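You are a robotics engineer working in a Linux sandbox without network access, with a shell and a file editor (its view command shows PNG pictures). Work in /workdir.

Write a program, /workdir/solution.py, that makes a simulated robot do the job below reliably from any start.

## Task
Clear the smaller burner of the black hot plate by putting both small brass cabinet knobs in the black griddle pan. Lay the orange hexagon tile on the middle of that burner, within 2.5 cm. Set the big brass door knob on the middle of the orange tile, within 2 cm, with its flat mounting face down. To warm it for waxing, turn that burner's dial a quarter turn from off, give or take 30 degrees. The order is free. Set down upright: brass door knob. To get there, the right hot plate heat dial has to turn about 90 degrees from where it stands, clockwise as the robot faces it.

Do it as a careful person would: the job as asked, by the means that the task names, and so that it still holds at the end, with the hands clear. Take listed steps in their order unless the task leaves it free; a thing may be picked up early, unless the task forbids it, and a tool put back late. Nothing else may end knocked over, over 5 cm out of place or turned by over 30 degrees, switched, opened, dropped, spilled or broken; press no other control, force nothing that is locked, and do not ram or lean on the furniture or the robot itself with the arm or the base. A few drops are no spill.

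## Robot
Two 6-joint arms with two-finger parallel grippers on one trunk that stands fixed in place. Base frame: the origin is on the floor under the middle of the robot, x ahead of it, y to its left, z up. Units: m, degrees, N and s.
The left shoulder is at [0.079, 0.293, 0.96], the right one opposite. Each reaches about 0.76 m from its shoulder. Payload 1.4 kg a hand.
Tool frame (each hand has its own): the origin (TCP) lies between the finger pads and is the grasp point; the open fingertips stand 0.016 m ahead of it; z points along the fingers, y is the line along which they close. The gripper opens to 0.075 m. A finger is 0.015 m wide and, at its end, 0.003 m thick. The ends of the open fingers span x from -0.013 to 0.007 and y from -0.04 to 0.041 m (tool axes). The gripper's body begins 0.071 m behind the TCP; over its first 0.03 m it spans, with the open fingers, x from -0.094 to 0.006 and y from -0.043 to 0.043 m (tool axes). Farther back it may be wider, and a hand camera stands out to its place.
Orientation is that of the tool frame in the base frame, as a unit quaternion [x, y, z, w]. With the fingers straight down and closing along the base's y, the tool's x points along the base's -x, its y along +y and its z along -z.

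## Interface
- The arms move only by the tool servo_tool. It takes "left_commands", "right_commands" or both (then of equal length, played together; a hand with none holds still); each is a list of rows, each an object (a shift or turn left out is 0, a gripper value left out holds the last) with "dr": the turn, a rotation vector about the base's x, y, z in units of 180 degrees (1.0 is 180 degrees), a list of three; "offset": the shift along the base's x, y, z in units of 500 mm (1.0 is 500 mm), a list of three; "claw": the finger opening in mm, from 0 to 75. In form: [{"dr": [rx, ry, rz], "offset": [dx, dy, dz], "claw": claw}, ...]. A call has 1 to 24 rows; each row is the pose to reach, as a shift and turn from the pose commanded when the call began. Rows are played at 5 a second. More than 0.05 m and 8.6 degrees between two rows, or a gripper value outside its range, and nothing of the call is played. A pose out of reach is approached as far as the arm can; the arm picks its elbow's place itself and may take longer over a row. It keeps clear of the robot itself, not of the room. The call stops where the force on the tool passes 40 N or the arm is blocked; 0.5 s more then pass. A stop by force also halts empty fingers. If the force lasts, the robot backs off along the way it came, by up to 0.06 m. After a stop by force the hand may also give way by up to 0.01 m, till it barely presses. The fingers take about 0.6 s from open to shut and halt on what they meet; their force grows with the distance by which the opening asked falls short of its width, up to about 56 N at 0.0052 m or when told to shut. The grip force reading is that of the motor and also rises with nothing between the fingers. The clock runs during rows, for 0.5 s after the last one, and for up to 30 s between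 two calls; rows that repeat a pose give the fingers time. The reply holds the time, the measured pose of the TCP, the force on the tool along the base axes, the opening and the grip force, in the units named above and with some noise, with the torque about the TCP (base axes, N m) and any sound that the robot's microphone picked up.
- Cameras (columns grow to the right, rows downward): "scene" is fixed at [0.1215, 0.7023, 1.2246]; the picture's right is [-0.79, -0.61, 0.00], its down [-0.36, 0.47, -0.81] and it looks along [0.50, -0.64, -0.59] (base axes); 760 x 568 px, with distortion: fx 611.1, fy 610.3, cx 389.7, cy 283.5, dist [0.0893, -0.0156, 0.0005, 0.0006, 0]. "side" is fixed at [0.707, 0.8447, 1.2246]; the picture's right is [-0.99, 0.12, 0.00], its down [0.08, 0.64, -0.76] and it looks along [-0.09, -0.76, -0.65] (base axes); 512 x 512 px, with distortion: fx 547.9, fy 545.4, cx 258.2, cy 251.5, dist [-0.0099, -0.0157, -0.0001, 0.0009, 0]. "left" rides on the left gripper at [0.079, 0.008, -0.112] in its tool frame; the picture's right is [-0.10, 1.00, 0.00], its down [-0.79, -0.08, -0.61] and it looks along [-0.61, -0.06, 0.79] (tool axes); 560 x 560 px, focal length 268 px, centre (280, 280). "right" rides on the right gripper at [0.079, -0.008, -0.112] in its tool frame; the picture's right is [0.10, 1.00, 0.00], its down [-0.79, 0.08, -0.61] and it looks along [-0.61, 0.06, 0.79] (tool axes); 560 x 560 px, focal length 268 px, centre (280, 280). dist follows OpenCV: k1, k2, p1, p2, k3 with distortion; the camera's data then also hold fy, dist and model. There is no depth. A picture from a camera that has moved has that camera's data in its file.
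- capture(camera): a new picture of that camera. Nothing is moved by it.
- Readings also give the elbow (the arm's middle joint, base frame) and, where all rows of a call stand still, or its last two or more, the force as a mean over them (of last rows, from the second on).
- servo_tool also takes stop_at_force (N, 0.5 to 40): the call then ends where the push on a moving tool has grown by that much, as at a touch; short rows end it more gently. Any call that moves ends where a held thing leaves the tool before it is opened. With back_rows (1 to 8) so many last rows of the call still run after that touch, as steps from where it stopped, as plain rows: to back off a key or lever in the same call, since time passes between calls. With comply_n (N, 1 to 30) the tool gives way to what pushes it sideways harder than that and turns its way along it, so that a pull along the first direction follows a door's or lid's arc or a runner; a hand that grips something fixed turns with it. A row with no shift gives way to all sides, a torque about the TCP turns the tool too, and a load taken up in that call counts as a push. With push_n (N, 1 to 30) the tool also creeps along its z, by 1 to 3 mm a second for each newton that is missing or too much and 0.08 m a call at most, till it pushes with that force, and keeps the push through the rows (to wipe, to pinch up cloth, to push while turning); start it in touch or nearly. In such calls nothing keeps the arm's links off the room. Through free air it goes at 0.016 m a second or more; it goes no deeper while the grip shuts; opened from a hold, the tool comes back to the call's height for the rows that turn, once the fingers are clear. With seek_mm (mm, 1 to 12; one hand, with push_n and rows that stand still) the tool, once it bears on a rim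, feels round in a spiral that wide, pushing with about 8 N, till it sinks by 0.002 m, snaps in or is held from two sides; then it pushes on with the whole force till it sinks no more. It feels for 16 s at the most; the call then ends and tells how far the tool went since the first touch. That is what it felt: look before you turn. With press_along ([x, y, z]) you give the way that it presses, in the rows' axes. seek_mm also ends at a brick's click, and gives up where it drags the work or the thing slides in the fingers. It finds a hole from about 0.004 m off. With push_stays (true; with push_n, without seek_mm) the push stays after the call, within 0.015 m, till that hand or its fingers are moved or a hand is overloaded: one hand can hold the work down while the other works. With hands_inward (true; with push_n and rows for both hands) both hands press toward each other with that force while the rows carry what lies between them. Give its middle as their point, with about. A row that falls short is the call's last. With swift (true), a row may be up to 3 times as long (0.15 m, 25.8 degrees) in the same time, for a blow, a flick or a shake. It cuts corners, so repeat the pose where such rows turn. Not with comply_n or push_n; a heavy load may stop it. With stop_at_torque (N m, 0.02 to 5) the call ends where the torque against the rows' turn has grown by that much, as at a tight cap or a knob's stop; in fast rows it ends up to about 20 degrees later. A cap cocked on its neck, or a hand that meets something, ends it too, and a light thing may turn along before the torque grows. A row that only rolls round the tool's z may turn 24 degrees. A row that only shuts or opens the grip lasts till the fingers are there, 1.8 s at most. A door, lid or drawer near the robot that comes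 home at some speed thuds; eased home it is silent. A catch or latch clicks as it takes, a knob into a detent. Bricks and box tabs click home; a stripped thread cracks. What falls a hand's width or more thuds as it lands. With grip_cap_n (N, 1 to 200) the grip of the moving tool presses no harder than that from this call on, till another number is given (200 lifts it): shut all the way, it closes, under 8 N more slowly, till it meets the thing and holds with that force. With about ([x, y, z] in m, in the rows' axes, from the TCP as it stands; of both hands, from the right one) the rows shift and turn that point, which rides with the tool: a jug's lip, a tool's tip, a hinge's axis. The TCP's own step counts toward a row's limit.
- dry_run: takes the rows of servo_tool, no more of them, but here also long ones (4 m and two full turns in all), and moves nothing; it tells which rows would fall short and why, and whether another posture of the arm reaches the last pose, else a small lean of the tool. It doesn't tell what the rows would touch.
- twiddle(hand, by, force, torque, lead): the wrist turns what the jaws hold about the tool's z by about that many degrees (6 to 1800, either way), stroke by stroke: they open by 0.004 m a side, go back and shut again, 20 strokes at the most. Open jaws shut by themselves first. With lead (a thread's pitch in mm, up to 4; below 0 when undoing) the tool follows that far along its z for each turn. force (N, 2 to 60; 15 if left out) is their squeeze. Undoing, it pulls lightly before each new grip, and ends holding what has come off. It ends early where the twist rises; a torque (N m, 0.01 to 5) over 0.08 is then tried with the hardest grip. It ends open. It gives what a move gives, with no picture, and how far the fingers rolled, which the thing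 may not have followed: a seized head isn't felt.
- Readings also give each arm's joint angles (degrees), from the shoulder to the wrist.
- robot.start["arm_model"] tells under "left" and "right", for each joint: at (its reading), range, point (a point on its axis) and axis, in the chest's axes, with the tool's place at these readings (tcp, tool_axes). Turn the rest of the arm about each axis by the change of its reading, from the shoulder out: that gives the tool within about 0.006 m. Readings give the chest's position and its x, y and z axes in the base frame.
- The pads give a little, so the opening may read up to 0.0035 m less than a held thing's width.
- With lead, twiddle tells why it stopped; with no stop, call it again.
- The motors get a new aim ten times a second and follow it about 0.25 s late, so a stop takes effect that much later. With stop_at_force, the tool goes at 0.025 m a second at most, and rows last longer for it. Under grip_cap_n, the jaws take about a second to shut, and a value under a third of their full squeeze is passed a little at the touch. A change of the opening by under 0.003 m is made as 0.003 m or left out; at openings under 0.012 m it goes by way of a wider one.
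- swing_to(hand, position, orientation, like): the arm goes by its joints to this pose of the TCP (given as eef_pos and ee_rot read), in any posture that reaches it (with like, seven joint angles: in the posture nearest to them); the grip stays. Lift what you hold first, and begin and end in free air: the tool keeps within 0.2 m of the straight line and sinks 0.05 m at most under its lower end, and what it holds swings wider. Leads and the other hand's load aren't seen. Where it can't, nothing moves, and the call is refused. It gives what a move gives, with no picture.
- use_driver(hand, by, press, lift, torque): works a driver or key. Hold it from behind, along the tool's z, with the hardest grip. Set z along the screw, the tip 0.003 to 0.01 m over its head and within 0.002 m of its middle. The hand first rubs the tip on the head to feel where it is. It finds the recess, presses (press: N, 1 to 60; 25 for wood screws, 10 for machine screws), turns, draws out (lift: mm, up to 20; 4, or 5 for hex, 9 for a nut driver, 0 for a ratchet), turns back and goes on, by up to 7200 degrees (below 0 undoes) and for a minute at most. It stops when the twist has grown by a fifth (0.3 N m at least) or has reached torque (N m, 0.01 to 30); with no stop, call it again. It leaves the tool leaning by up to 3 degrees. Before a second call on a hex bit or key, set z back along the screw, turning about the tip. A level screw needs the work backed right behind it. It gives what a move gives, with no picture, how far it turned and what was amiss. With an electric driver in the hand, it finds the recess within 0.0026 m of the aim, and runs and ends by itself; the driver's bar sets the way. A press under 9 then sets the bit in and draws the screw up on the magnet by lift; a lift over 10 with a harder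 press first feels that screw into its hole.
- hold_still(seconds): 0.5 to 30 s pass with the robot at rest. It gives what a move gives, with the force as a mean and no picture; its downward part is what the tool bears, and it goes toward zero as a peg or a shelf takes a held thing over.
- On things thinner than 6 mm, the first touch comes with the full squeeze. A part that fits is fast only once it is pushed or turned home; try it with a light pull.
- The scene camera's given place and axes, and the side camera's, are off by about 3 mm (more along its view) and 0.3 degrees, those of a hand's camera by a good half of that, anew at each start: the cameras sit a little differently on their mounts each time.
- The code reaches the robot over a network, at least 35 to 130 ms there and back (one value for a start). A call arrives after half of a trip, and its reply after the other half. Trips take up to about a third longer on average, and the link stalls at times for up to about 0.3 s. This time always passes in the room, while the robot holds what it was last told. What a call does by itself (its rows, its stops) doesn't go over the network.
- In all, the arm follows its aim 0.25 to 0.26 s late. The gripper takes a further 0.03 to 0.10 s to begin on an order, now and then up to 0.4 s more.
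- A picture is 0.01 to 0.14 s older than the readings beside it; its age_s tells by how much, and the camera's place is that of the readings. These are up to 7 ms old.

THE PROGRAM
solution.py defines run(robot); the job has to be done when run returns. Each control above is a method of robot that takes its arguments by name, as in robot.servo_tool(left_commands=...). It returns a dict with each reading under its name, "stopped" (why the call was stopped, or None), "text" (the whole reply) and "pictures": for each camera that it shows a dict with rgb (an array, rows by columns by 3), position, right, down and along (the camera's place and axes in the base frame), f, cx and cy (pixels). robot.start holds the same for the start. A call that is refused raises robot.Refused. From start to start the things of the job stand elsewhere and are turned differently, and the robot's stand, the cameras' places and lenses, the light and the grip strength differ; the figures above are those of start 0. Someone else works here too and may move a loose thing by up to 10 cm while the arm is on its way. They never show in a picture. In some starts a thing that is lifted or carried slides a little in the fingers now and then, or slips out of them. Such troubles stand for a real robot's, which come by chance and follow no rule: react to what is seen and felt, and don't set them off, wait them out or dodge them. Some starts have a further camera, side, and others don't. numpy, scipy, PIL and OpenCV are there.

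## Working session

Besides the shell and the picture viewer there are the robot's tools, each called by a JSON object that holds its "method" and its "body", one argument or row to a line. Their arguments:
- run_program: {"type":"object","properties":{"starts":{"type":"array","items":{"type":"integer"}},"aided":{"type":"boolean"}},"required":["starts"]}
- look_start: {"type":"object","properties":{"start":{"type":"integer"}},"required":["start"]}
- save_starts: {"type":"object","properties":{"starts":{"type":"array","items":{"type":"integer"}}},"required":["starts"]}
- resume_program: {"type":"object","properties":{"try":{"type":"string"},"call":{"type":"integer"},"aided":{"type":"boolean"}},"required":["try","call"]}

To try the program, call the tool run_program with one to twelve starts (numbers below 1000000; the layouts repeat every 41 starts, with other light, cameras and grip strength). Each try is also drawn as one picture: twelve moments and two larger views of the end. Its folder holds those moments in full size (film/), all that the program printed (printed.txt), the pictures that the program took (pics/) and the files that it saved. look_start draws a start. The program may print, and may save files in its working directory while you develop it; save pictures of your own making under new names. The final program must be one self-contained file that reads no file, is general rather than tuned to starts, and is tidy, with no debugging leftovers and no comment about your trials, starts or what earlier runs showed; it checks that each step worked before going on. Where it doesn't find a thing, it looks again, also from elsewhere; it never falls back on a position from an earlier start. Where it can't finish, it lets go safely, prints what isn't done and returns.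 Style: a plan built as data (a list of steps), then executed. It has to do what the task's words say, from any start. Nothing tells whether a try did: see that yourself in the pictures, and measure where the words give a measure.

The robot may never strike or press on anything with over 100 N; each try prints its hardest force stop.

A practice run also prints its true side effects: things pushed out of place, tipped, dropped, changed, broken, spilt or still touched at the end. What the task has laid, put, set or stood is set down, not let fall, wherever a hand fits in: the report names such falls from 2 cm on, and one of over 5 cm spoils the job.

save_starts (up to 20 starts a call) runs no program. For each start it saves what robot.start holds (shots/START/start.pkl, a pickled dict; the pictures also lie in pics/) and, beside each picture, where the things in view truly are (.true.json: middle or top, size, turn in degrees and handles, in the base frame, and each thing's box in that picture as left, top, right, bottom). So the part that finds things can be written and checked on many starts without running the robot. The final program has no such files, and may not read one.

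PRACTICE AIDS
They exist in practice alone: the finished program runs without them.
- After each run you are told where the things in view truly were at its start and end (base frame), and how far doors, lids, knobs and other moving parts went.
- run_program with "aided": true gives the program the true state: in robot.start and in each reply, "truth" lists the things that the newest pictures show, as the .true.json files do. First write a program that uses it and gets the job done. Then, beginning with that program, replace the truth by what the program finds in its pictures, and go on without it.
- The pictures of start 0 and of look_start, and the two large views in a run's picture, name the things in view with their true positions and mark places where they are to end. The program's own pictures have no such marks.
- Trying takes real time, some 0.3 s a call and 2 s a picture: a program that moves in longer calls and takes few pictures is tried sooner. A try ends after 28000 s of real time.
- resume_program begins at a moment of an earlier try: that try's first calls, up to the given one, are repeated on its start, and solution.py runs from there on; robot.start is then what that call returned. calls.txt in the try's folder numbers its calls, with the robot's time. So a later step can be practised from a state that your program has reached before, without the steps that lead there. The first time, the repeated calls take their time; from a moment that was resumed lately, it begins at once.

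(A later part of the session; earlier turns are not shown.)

{"method": "run_program", "body": {
  "starts": [300,301,302,303,304,305,306,307,308,309,310,311]
}}

```text
start 300: the program ran to its end; ended at 339 s after 145 calls; force stops 0; side effects: none; picture: runs/070_start300/film.png
truly, at the start (base frame, m): cabinet knob middle [0.54, 0.08, 0.527], turned 180.0 degrees; griddle pan middle [0.636, 0.267, 0.537], turned -30.0 degrees; cabinet knob middle [0.6, 0.1, 0.527], turned 180.0 degrees; hexagon floor tile middle [0.45, -0.17, 0.493], turned 180.0 degrees; right plate top [0.59, 0.065, 0.515], turned -90.0 degrees; brass door knob middle [0.55, -0.211, 0.472], turned -29.0 degrees; right hot plate heat dial middle [0.449, 0.065, 0.479], turned to 210.0 degrees (shut 210.0, open 0.0); soda cup middle [0.48, -0.425, 0.815], turned 180.0 degrees; finish nail box middle [0.45, -0.17, 0.465], turned 180.0 degrees; takeout box middle [0.65, -0.46, 0.77], turned -90.0 degrees; left hot plate heat dial middle [0.449, 0.315, 0.479], turned to 210.0 degrees (shut 210.0, open 0.0)
truly, at the end (base frame, m): cabinet knob middle [0.573, 0.335, 0.532], turned -152.0 degrees; griddle pan middle [0.636, 0.267, 0.537], turned -30.0 degrees; cabinet knob middle [0.573, 0.267, 0.532], turned -162.0 degrees; hexagon floor tile middle [0.597, 0.071, 0.518], turned -136.0 degrees; right plate top [0.59, 0.065, 0.515], turned -90.0 degrees; brass door knob middle [0.598, 0.07, 0.554], turned -5.0 degrees; right hot plate heat dial middle [0.448, 0.065, 0.479], turned to 116.7 degrees (shut 210.0, open 0.0); soda cup middle [0.48, -0.425, 0.815], turned 180.0 degrees; microwave door middle [0.398, -0.564, 0.591], turned to 0.0 degrees (shut 0.0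, open 100.0); takeout box middle [0.52, -0.64, 0.76], turned -90.0 degrees; takeout box middle [0.65, -0.46, 0.77], turned -90.0 degrees
truly, parts that move: right hot plate heat dial turns from 210 (shut) to 0 (open) degrees: 210 at the start, 116.7 to 210 on the way, 116.7 at the end; left hot plate heat dial turns from 210 (shut) to 0 (open) degrees: 210 at the start, 210 to 210 on the way, 210 at the end; microwave door turns from 0 (shut) to 100 (open) degrees: 0 at the start, 0 to 0 on the way, 0 at the end
Next: the work place found
Next: one cabinet knob in the pan
Next: both cabinet knobs in the pan
Next: the tile drawn over an edge
Next: the tile on the burner
Next: the door knob upright on the tile's middle
Next: the dial a quarter turn from off
The job is done.

start 301: the program ran to its end; ended at 344 s after 144 calls; force stops 0; side effects: none; picture: runs/070_start301/film.png
truly, at the start (base frame, m): cabinet knob middle [0.54, 0.08, 0.527], turned 180.0 degrees; griddle pan middle [0.636, 0.267, 0.537], turned -30.0 degrees; cabinet knob middle [0.6, 0.1, 0.527], turned 180.0 degrees; hexagon floor tile middle [0.45, -0.17, 0.493], turned 180.0 degrees; right plate top [0.59, 0.065, 0.515], turned -90.0 degrees; brass door knob middle [0.584, -0.238, 0.472], turned -152.0 degrees; right hot plate heat dial middle [0.449, 0.065, 0.479], turned to 210.0 degrees (shut 210.0, open 0.0); soda cup middle [0.48, -0.425, 0.815], turned 180.0 degrees; finish nail box middle [0.45, -0.17, 0.465], turned 180.0 degrees; takeout box middle [0.65, -0.46, 0.77], turned -90.0 degrees; left hot plate heat dial middle [0.449, 0.315, 0.479], turned to 210.0 degrees (shut 210.0, open 0.0); microwave door middle [0.398, -0.564, 0.591], turned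 to 0.0 degrees (shut 0.0, open 100.0); hot plate middle [0.585, 0.19, 0.477], turned -90.0 degrees
truly, at the end (base frame, m): cabinet knob middle [0.571, 0.338, 0.532], turned -152.0 degrees; griddle pan middle [0.635, 0.267, 0.537], turned -30.0 degrees; cabinet knob middle [0.573, 0.269, 0.532], turned -161.0 degrees; hexagon floor tile middle [0.592, 0.066, 0.518], turned -128.0 degrees; right plate top [0.59, 0.065, 0.515], turned -90.0 degrees; brass door knob middle [0.593, 0.068, 0.554], turned -122.0 degrees; right hot plate heat dial middle [0.448, 0.065, 0.479], turned to 116.7 degrees (shut 210.0, open 0.0); soda cup middle [0.48, -0.425, 0.815], turned 180.0 degrees; microwave door middle [0.398, -0.564, 0.591], turned to 0.0 degrees (shut 0.0, open 100.0); takeout box middle [0.52, -0.64, 0.76], turned -90.0 degrees; takeout box middle [0.65, -0.46, 0.77], turned -90.0 degrees
truly, parts that move: right hot plate heat dial turns from 210 (shut) to 0 (open) degrees: 210 at the start, 116.7 to 210 on the way, 116.7 at the end; left hot plate heat dial turns from 210 (shut) to 0 (open) degrees: 210 at the start, 210 to 210 on the way, 210 at the end; microwave door turns from 0 (shut) to 100 (open) degrees: 0 at the start, 0 to 0 on the way, 0 at the end
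Next: the work place found
Next: one cabinet knob in the pan
Next: both cabinet knobs in the pan
Next: the tile drawn over an edge
Next: the tile on the burner
Next: the door knob upright on the tile's middle
Next: the dial a quarter turn from off
The job is done.

start 302: the program ran to its end; ended at 361 s after 161 calls; force stops 0; side effects: none; picture: runs/070_start302/film.png
truly, at the start (base frame, m): cabinet knob middle [0.54, 0.03, 0.527], turned 180.0 degrees; griddle pan middle [0.636, 0.217, 0.537], turned -30.0 degrees; cabinet knob middle [0.6, 0.05, 0.527], turned 180.0 degrees; hexagon floor tile middle [0.45, -0.22, 0.493], turned 180.0 degrees; right plate top [0.59, 0.015, 0.515], turned -90.0 degrees; brass door knob middle [0.577, -0.22, 0.472], turned 92.0 degrees; right hot plate heat dial middle [0.449, 0.015, 0.479], turned to 210.0 degrees (shut 210.0, open 0.0); soda cup middle [0.48, -0.475, 0.815], turned 180.0 degrees; left hot plate heat dial middle [0.449, 0.265, 0.479], turned to 210.0 degrees (shut 210.0, open 0.0); finish nail box middle [0.45, -0.22, 0.465], turned 180.0 degrees; hot plate middle [0.585, 0.14, 0.477], turned -90.0 degrees; takeout box middle [0.65, -0.51, 0.77], turned -90.0 degrees
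truly, at the end (base frame, m): cabinet knob middle [0.574, 0.291, 0.532], turned -151.0 degrees; griddle pan middle [0.636, 0.217, 0.537], turned -30.0 degrees; cabinet knob middle [0.57, 0.22, 0.532], turned -164.0 degrees; hexagon floor tile middle [0.594, 0.016, 0.518], turned -117.0 degrees; right plate top [0.59, 0.015, 0.515], turned -90.0 degrees; brass door knob middle [0.595, 0.019, 0.554], turned 114.0 degrees; right hot plate heat dial middle [0.448, 0.015, 0.479], turned to 119.5 degrees (shut 210.0, open 0.0); soda cup middle [0.48, -0.475, 0.815], turned 180.0 degrees
truly, parts that move: right hot plate heat dial turns from 210 (shut) to 0 (open) degrees: 210 at the start, 119.5 to 210 on the way, 119.5 at the end; left hot plate heat dial turns from 210 (shut) to 0 (open) degrees: 210 at the start, 210 to 210 on the way, 210 at the end; microwave door turns from 0 (shut) to 100 (open) degrees: 0 at the start, 0 to 0 on the way, 0 at the end
Next: the work place found
Next: one cabinet knob in the pan
Next: both cabinet knobs in the pan
Next: the tile drawn over an edge
Next: the tile on the burner
Next: the door knob upright on the tile's middle
Next: the dial a quarter turn from off
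Next: the dial a quarter turn from off
The job is done.

start 303: the program ran to its end; ended at 335 s after 153 calls; force stops 0; side effects: none; picture: runs/070_start303/film.png
truly, at the start (base frame, m): cabinet knob middle [0.54, -0.02, 0.527], turned 180.0 degrees; griddle pan middle [0.636, 0.167, 0.537], turned -30.0 degrees; cabinet knob middle [0.6, 0.0, 0.527], turned 180.0 degrees; hexagon floor tile middle [0.45, -0.27, 0.493], turned 180.0 degrees; right plate top [0.59, -0.035, 0.515], turned -90.0 degrees; brass door knob middle [0.554, -0.283, 0.472], turned 91.0 degrees; right hot plate heat dial middle [0.449, -0.035, 0.479], turned to 210.0 degrees (shut 210.0, open 0.0); soda cup middle [0.48, -0.525, 0.815], turned 180.0 degrees; finish nail box middle [0.45, -0.27, 0.465], turned 180.0 degrees; left hot plate heat dial middle [0.449, 0.215, 0.479], turned to 210.0 degrees (shut 210.0, open 0.0); takeout box middle [0.65, -0.56, 0.77], turned -90.0 degrees; hot plate middle [0.585, 0.09, 0.477], turned -90.0 degrees
truly, at the end (base frame, m): cabinet knob middle [0.572, 0.24, 0.532], turned -153.0 degrees; griddle pan middle [0.636, 0.167, 0.537], turned -30.0 degrees; cabinet knob middle [0.57, 0.171, 0.532], turned -167.0 degrees; hexagon floor tile middle [0.593, -0.034, 0.518], turned -123.0 degrees; right plate top [0.59, -0.035, 0.515], turned -90.0 degrees; brass door knob middle [0.592, -0.035, 0.554], turned 116.0 degrees; right hot plate heat dial middle [0.449, -0.035, 0.479], turned to 122.5 degrees (shut 210.0, open 0.0); soda cup middle [0.48, -0.525, 0.815], turned 180.0 degrees
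truly, parts that move: right hot plate heat dial turns from 210 (shut) to 0 (open) degrees: 210 at the start, 122.5 to 210 on the way, 122.5 at the end; left hot plate heat dial turns from 210 (shut) to 0 (open) degrees: 210 at the start, 210 to 210 on the way, 210 at the end; microwave door turns from 0 (shut) to 100 (open) degrees: 0 at the start, 0 to 0 on the way, 0 at the end
Next: the work place found
Next: one cabinet knob in the pan
Next: both cabinet knobs in the pan
Next: the tile drawn over an edge
Next: the tile drawn over an edge
Next: the tile on the burner
Next: the door knob upright on the tile's middle
Next: the dial a quarter turn from off
The job is done.

start 304: the program ran to its end; ended at 881 s after 406 calls; force stops 0; side effects: none; picture: runs/070_start304/film.png
truly, at the start (base frame, m): cabinet knob middle [0.59, 0.03, 0.527], turned 180.0 degrees; griddle pan middle [0.686, 0.217, 0.537], turned -30.0 degrees; cabinet knob middle [0.65, 0.05, 0.527], turned 180.0 degrees; hexagon floor tile middle [0.5, -0.22, 0.493], turned 180.0 degrees; right plate top [0.64, 0.015, 0.515], turned -90.0 degrees; brass door knob middle [0.618, -0.259, 0.472], turned -149.0 degrees; right hot plate heat dial middle [0.499, 0.015, 0.479], turned to 210.0 degrees (shut 210.0, open 0.0); soda cup middle [0.53, -0.475, 0.815], turned 180.0 degrees; finish nail box middle [0.5, -0.22, 0.465], turned 180.0 degrees; left hot plate heat dial middle [0.499, 0.265, 0.479], turned to 210.0 degrees (shut 210.0, open 0.0); hot plate middle [0.635, 0.14, 0.477], turned -90.0 degrees
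truly, at the end (base frame, m): cabinet knob middle [0.626, 0.312, 0.532], turned -165.0 degrees; griddle pan middle [0.687, 0.233, 0.537], turned -36.0 degrees; cabinet knob middle [0.627, 0.242, 0.532], turned -172.0 degrees; hexagon floor tile middle [0.625, 0.026, 0.518], turned -125.0 degrees; right plate top [0.618, 0.021, 0.515], turned -94.0 degrees; brass door knob middle [0.63, 0.027, 0.554], turned -128.0 degrees; right hot plate heat dial middle [0.477, 0.03, 0.479], turned to 122.4 degrees (shut 210.0, open 0.0); soda cup middle [0.53, -0.475, 0.815], turned 180.0 degrees
truly, parts that move: right hot plate heat dial turns from 210 (shut) to 0 (open) degrees: 210 at the start, 122.4 to 210 on the way, 122.4 at the end; left hot plate heat dial turns from 210 (shut) to 0 (open) degrees: 210 at the start, 210 to 210 on the way, 210 at the end; microwave door turns from 0 (shut) to 100 (open) degrees: 0 at the start, 0 to 0 on the way, 0 at the end
Next: the work place found
Next: one cabinet knob in the pan
Next: both cabinet knobs in the pan
Next: the work place found
Next: both cabinet knobs in the pan
Trouble: the fingers did not meet the first cabinet knob
Next: both cabinet knobs in the pan
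Next: the work place found
Next: both cabinet knobs in the pan
Next: both cabinet knobs in the pan
Trouble: the left arm was stopped: stopped in row 8 (left hand): the held thing left the tool; the commanded pose is now the measured one
Next: both cabinet knobs in the pan
Next: the work place found
Next: both cabinet knobs in the pan
Next: both cabinet knobs in the pan
Next: the tile drawn over an edge
Next: the tile drawn over an edge
Next: the tile drawn over an edge
Next: the tile on the burner
Next: the door knob upright on the tile's middle
Trouble: the right arm was stopped: stopped in row 4 (right hand): the held thing left the tool; the commanded pose is now the measured one
Next: the door knob upright on the tile's middle
Next: the dial a quarter turn from off
Next: the dial a quarter turn from off
The job is done.

start 305: the program ran to its end; ended at 382 s after 179 calls; force stops 0; side effects: none; picture: runs/070_start305/film.png
truly, at the start (base frame, m): cabinet knob middle [0.59, -0.02, 0.527], turned 180.0 degrees; griddle pan middle [0.686, 0.167, 0.537], turned -30.0 degrees; cabinet knob middle [0.65, 0.0, 0.527], turned 180.0 degrees; hexagon floor tile middle [0.5, -0.27, 0.493], turned 180.0 degrees; right plate top [0.64, -0.035, 0.515], turned -90.0 degrees; brass door knob middle [0.632, -0.281, 0.472], turned -118.0 degrees; right hot plate heat dial middle [0.499, -0.035, 0.479], turned to 210.0 degrees (shut 210.0, open 0.0); finish nail box middle [0.5, -0.27, 0.465], turned 180.0 degrees; soda cup middle [0.53, -0.525, 0.815], turned 180.0 degrees; left hot plate heat dial middle [0.499, 0.215, 0.479], turned to 210.0 degrees (shut 210.0, open 0.0); hot plate middle [0.635, 0.09, 0.477], turned -90.0 degrees
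truly, at the end (base frame, m): cabinet knob middle [0.619, 0.24, 0.532], turned -155.0 degrees; griddle pan middle [0.686, 0.167, 0.537], turned -30.0 degrees; cabinet knob middle [0.622, 0.167, 0.532], turned -160.0 degrees; hexagon floor tile middle [0.641, -0.032, 0.518], turned 165.0 degrees; right plate top [0.64, -0.035, 0.515], turned -90.0 degrees; brass door knob middle [0.642, -0.032, 0.554], turned -109.0 degrees; right hot plate heat dial middle [0.499, -0.035, 0.479], turned to 121.5 degrees (shut 210.0, open 0.0); soda cup middle [0.53, -0.525, 0.815], turned 180.0 degrees
truly, parts that move: right hot plate heat dial turns from 210 (shut) to 0 (open) degrees: 210 at the start, 121.5 to 210 on the way, 121.5 at the end; left hot plate heat dial turns from 210 (shut) to 0 (open) degrees: 210 at the start, 210 to 210 on the way, 210 at the end; microwave door turns from 0 (shut) to 100 (open) degrees: 0 at the start, 0 to 0 on the way, 0 at the end
Next: the work place found
Next: one cabinet knob in the pan
Next: both cabinet knobs in the pan
Next: both cabinet knobs in the pan
Next: the tile drawn over an edge
Next: the tile on the burner
Next: the door knob upright on the tile's middle
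Next: the dial a quarter turn from off
The job is done.

start 306: the program ran to its end; ended at 381 s after 178 calls; force stops 0; side effects: none; picture: runs/070_start306/film.png
truly, at the start (base frame, m): cabinet knob middle [0.59, 0.03, 0.527], turned 180.0 degrees; griddle pan middle [0.686, 0.217, 0.537], turned -30.0 degrees; cabinet knob middle [0.65, 0.05, 0.527], turned 180.0 degrees; hexagon floor tile middle [0.5, -0.22, 0.493], turned 180.0 degrees; right plate top [0.64, 0.015, 0.515], turned -90.0 degrees; brass door knob middle [0.608, -0.191, 0.472], turned 103.0 degrees; right hot plate heat dial middle [0.499, 0.015, 0.479], turned to 210.0 degrees (shut 210.0, open 0.0); soda cup middle [0.53, -0.475, 0.815], turned 180.0 degrees; left hot plate heat dial middle [0.499, 0.265, 0.479], turned to 210.0 degrees (shut 210.0, open 0.0); finish nail box middle [0.5, -0.22, 0.465], turned 180.0 degrees; hot plate middle [0.635, 0.14, 0.477], turned -90.0 degrees
truly, at the end (base frame, m): cabinet knob middle [0.622, 0.289, 0.532], turned -157.0 degrees; griddle pan middle [0.686, 0.217, 0.537], turned -30.0 degrees; cabinet knob middle [0.621, 0.218, 0.532], turned -166.0 degrees; hexagon floor tile middle [0.644, 0.019, 0.518], turned -121.0 degrees; right plate top [0.64, 0.015, 0.515], turned -90.0 degrees; brass door knob middle [0.64, 0.018, 0.554], turned 135.0 degrees; right hot plate heat dial middle [0.498, 0.015, 0.479], turned to 122.3 degrees (shut 210.0, open 0.0); soda cup middle [0.53, -0.475, 0.815], turned 180.0 degrees
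truly, parts that move: right hot plate heat dial turns from 210 (shut) to 0 (open) degrees: 210 at the start, 122.3 to 210 on the way, 122.3 at the end; left hot plate heat dial turns from 210 (shut) to 0 (open) degrees: 210 at the start, 210 to 210 on the way, 210 at the end; microwave door turns from 0 (shut) to 100 (open) degrees: 0 at the start, 0 to 0 on the way, 0 at the end
Next: the work place found
Next: one cabinet knob in the pan
Next: both cabinet knobs in the pan
Next: the tile drawn over an edge
Next: the tile on the burner
Next: the door knob upright on the tile's middle
Next: the door knob upright on the tile's middle
Next: the dial a quarter turn from off
The job is done.

start 307: the program ran to its end; ended at 552 s after 252 calls; force stops 0; side effects: none; picture: runs/070_start307/film.png
truly, at the start (base frame, m): cabinet knob middle [0.64, 0.08, 0.527], turned 180.0 degrees; griddle pan middle [0.736, 0.267, 0.537], turned -30.0 degrees; cabinet knob middle [0.7, 0.1, 0.527], turned 180.0 degrees; hexagon floor tile middle [0.55, -0.17, 0.493], turned 180.0 degrees; right plate top [0.69, 0.065, 0.515], turned -90.0 degrees; brass door knob middle [0.687, -0.189, 0.472], turned -136.0 degrees; right hot plate heat dial middle [0.549, 0.065, 0.479], turned to 210.0 degrees (shut 210.0, open 0.0); left hot plate heat dial middle [0.549, 0.315, 0.479], turned to 210.0 degrees (shut 210.0, open 0.0); soda cup middle [0.58, -0.425, 0.815], turned 180.0 degrees; finish nail box middle [0.55, -0.17, 0.465], turned 180.0 degrees; hot plate middle [0.685, 0.19, 0.477], turned -90.0 degrees
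truly, at the end (base frame, m): cabinet knob middle [0.668, 0.346, 0.532], turned -159.0 degrees; griddle pan middle [0.724, 0.27, 0.537], turned -35.0 degrees; cabinet knob middle [0.661, 0.275, 0.532], turned -160.0 degrees; hexagon floor tile middle [0.658, 0.07, 0.518], turned -124.0 degrees; right plate top [0.662, 0.072, 0.515], turned -95.0 degrees; brass door knob middle [0.659, 0.068, 0.554], turned -100.0 degrees; right hot plate heat dial middle [0.521, 0.084, 0.479], turned to 116.9 degrees (shut 210.0, open 0.0); soda cup middle [0.58, -0.425, 0.815], turned 180.0 degrees
truly, parts that move: right hot plate heat dial turns from 210 (shut) to 0 (open) degrees: 210 at the start, 116.9 to 210 on the way, 116.9 at the end; left hot plate heat dial turns from 210 (shut) to 0 (open) degrees: 210 at the start, 210 to 210 on the way, 210 at the end; microwave door turns from 0 (shut) to 100 (open) degrees: 0 at the start, 0 to 0 on the way, 0 at the end
Next: the work place found
Next: one cabinet knob in the pan
Next: both cabinet knobs in the pan
Next: the work place found
Next: both cabinet knobs in the pan
Next: the tile drawn over an edge
Next: the tile on the burner
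Next: the tile on the burner's middle
Next: the door knob upright on the tile's middle
Next: the door knob upright on the tile's middle
Next: the door knob upright on the tile's middle
Next: the dial a quarter turn from off
The job is done.

start 308: the program ran to its end; ended at 356 s after 169 calls; force stops 0; side effects: none; picture: runs/070_start308/film.png
truly, at the start (base frame, m): cabinet knob middle [0.59, -0.02, 0.527], turned 180.0 degrees; griddle pan middle [0.686, 0.167, 0.537], turned -30.0 degrees; cabinet knob middle [0.65, 0.0, 0.527], turned 180.0 degrees; hexagon floor tile middle [0.5, -0.27, 0.493], turned 180.0 degrees; right plate top [0.64, -0.035, 0.515], turned -90.0 degrees; brass door knob middle [0.594, -0.27, 0.472], turned -1.0 degrees; right hot plate heat dial middle [0.499, -0.035, 0.479], turned to 210.0 degrees (shut 210.0, open 0.0); left hot plate heat dial middle [0.499, 0.215, 0.479], turned to 210.0 degrees (shut 210.0, open 0.0); finish nail box middle [0.5, -0.27, 0.465], turned 180.0 degrees; soda cup middle [0.53, -0.525, 0.815], turned 180.0 degrees; hot plate middle [0.635, 0.09, 0.477], turned -90.0 degrees
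truly, at the end (base frame, m): cabinet knob middle [0.62, 0.24, 0.532], turned -154.0 degrees; griddle pan middle [0.686, 0.167, 0.537], turned -30.0 degrees; cabinet knob middle [0.62, 0.169, 0.532], turned -172.0 degrees; hexagon floor tile middle [0.644, -0.031, 0.518], turned -125.0 degrees; right plate top [0.639, -0.035, 0.515], turned -90.0 degrees; brass door knob middle [0.644, -0.031, 0.554], turned 50.0 degrees; right hot plate heat dial middle [0.498, -0.035, 0.479], turned to 123.9 degrees (shut 210.0, open 0.0); soda cup middle [0.53, -0.525, 0.815], turned 180.0 degrees
truly, parts that move: right hot plate heat dial turns from 210 (shut) to 0 (open) degrees: 210 at the start, 123.9 to 210 on the way, 123.9 at the end; left hot plate heat dial turns from 210 (shut) to 0 (open) degrees: 210 at the start, 210 to 210 on the way, 210 at the end; microwave door turns from 0 (shut) to 100 (open) degrees: 0 at the start, 0 to 0 on the way, 0 at the end
Next: the work place found
Next: one cabinet knob in the pan
Next: both cabinet knobs in the pan
Next: both cabinet knobs in the pan
Next: the tile drawn over an edge
Next: the tile on the burner
Next: the door knob upright on the tile's middle
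Next: the dial a quarter turn from off
The job is done.

start 309: the program ran to its end; ended at 417 s after 183 calls; force stops 0; side effects: none; picture: runs/070_start309/film.png
truly, at the start (base frame, m): cabinet knob middle [0.54, -0.02, 0.527], turned 180.0 degrees; griddle pan middle [0.636, 0.167, 0.537], turned -30.0 degrees; cabinet knob middle [0.6, 0.0, 0.527], turned 180.0 degrees; hexagon floor tile middle [0.45, -0.27, 0.493], turned 180.0 degrees; right plate top [0.59, -0.035, 0.515], turned -90.0 degrees; brass door knob middle [0.565, -0.31, 0.472], turned 25.0 degrees; right hot plate heat dial middle [0.449, -0.035, 0.479], turned to 210.0 degrees (shut 210.0, open 0.0); soda cup middle [0.48, -0.525, 0.815], turned 180.0 degrees; finish nail box middle [0.45, -0.27, 0.465], turned 180.0 degrees; left hot plate heat dial middle [0.449, 0.215, 0.479], turned to 210.0 degrees (shut 210.0, open 0.0); hot plate middle [0.585, 0.09, 0.477], turned -90.0 degrees; takeout box middle [0.65, -0.56, 0.77], turned -90.0 degrees
truly, at the end (base frame, m): cabinet knob middle [0.545, 0.179, 0.532], turned -133.0 degrees; griddle pan middle [0.636, 0.167, 0.537], turned -30.0 degrees; cabinet knob middle [0.566, 0.239, 0.532], turned -164.0 degrees; hexagon floor tile middle [0.594, -0.036, 0.518], turned -119.0 degrees; right plate top [0.59, -0.035, 0.515], turned -90.0 degrees; brass door knob middle [0.599, -0.032, 0.554], turned 52.0 degrees; right hot plate heat dial middle [0.448, -0.035, 0.479], turned to 122.8 degrees (shut 210.0, open 0.0); soda cup middle [0.48, -0.525, 0.815], turned 180.0 degrees
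truly, parts that move: right hot plate heat dial turns from 210 (shut) to 0 (open) degrees: 210 at the start, 122.8 to 210 on the way, 122.8 at the end; left hot plate heat dial turns from 210 (shut) to 0 (open) degrees: 210 at the start, 210 to 210 on the way, 210 at the end; microwave door turns from 0 (shut) to 100 (open) degrees: 0 at the start, 0 to 0 on the way, 0 at the end
Next: the work place found
Next: one cabinet knob in the pan
Trouble: the second cabinet knob is no longer where it was
Next: one cabinet knob in the pan
Next: both cabinet knobs in the pan
Next: both cabinet knobs in the pan
Next: the tile drawn over an edge
Next: the tile on the burner
Next: the door knob upright on the tile's middle
Next: the dial a quarter turn from off
The job is done.

start 310: the program ran to its end; ended at 360 s after 157 calls; force stops 0; side effects: none; picture: runs/070_start310/film.png
truly, at the start (base frame, m): cabinet knob middle [0.59, -0.07, 0.527], turned 180.0 degrees; griddle pan middle [0.686, 0.117, 0.537], turned -30.0 degrees; cabinet knob middle [0.65, -0.05, 0.527], turned 180.0 degrees; hexagon floor tile middle [0.5, -0.32, 0.493], turned 180.0 degrees; right plate top [0.64, -0.085, 0.515], turned -90.0 degrees; brass door knob middle [0.638, -0.331, 0.472], turned -139.0 degrees; right hot plate heat dial middle [0.499, -0.085, 0.479], turned to 210.0 degrees (shut 210.0, open 0.0); soda cup middle [0.53, -0.575, 0.815], turned 180.0 degrees; finish nail box middle [0.5, -0.32, 0.465], turned 180.0 degrees; takeout box middle [0.7, -0.61, 0.77], turned -90.0 degrees; microwave door middle [0.448, -0.714, 0.591], turned to 0.0 degrees (shut 0.0, open 100.0); left hot plate heat dial middle [0.499, 0.165, 0.479], turned to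 210.0 degrees (shut 210.0, open 0.0)
truly, at the end (base frame, m): cabinet knob middle [0.566, 0.123, 0.532], turned -163.0 degrees; griddle pan middle [0.686, 0.117, 0.537], turned -30.0 degrees; cabinet knob middle [0.619, 0.118, 0.532], turned -145.0 degrees; hexagon floor tile middle [0.644, -0.084, 0.518], turned 167.0 degrees; right plate top [0.64, -0.085, 0.515], turned -90.0 degrees; brass door knob middle [0.642, -0.082, 0.554], turned -115.0 degrees; right hot plate heat dial middle [0.498, -0.085, 0.479], turned to 118.9 degrees (shut 210.0, open 0.0); soda cup middle [0.53, -0.575, 0.815], turned 180.0 degrees
truly, parts that move: right hot plate heat dial turns from 210 (shut) to 0 (open) degrees: 210 at the start, 118.9 to 210 on the way, 118.9 at the end; microwave door turns from 0 (shut) to 100 (open) degrees: 0 at the start, 0 to 0 on the way, 0 at the end; left hot plate heat dial turns from 210 (shut) to 0 (open) degrees: 210 at the start, 210 to 210 on the way, 210 at the end
Next: the work place found
Next: one cabinet knob in the pan
Next: both cabinet knobs in the pan
Next: both cabinet knobs in the pan
Next: the tile drawn over an edge
Next: the tile on the burner
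Next: the door knob upright on the tile's middle
Next: the dial a quarter turn from off
The job is done.

start 311: the program ran to its end; ended at 459 s after 210 calls; force stops 0; side effects: hexagon floor tile was let fall 3 cm into its place; picture: runs/070_start311/film.png
truly, at the start (base frame, m): cabinet knob middle [0.54, 0.18, 0.527], turned -180.0 degrees; griddle pan middle [0.636, 0.367, 0.537], turned -30.0 degrees; cabinet knob middle [0.6, 0.2, 0.527], turned -180.0 degrees; hexagon floor tile middle [0.45, -0.07, 0.493], turned 180.0 degrees; right plate top [0.59, 0.165, 0.515], turned -90.0 degrees; brass door knob middle [0.573, -0.089, 0.472], turned 151.0 degrees; right hot plate heat dial middle [0.449, 0.165, 0.479], turned to 210.0 degrees (shut 210.0, open 0.0); soda cup middle [0.48, -0.325, 0.815], turned 180.0 degrees; finish nail box middle [0.45, -0.07, 0.465], turned 180.0 degrees; left hot plate heat dial middle [0.449, 0.415, 0.479], turned to 210.0 degrees (shut 210.0, open 0.0); takeout box middle [0.65, -0.36, 0.77], turned -90.0 degrees; hot plate middle [0.585, 0.29, 0.477], turned -90.0 degrees; microwave door middle [0.398, -0.464, 0.591], turned to 0.0 degrees (shut 0.0, open 100.0)
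truly, at the end (base frame, m): cabinet knob middle [0.57, 0.439, 0.532], turned -147.0 degrees; griddle pan middle [0.636, 0.367, 0.537], turned -30.0 degrees; cabinet knob middle [0.574, 0.368, 0.532], turned -160.0 degrees; hexagon floor tile middle [0.595, 0.161, 0.518], turned -137.0 degrees; right plate top [0.59, 0.165, 0.515], turned -90.0 degrees; brass door knob middle [0.589, 0.158, 0.554], turned -166.0 degrees; right hot plate heat dial middle [0.449, 0.165, 0.479], turned to 121.5 degrees (shut 210.0, open 0.0); soda cup middle [0.48, -0.325, 0.815], turned 180.0 degrees; takeout box middle [0.52, -0.54, 0.76], turned -90.0 degrees; microwave door middle [0.398, -0.464, 0.591], turned to 0.0 degrees (shut 0.0, open 100.0); takeout box middle [0.65, -0.36, 0.77], turned -90.0 degrees
truly, parts that move: right hot plate heat dial turns from 210 (shut) to 0 (open) degrees: 210 at the start, 121.5 to 210 on the way, 121.5 at the end; left hot plate heat dial turns from 210 (shut) to 0 (open) degrees: 210 at the start, 210 to 210 on the way, 210 at the end; microwave door turns from 0 (shut) to 100 (open) degrees: 0 at the start, 0 to 0 on the way, 0 at the end
Next: the work place found
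Next: one cabinet knob in the pan
Next: both cabinet knobs in the pan
Next: the tile drawn over an edge
Next: the tile on the burner
Trouble: the left arm came too near the robot itself
Trouble while letting go: the left arm came too near the robot itself
Next: the tile on the burner
Next: the tile on the burner's middle
Next: the door knob upright on the tile's middle
Next: the door knob upright on the tile's middle
Next: the dial a quarter turn from off
The job is done.
```

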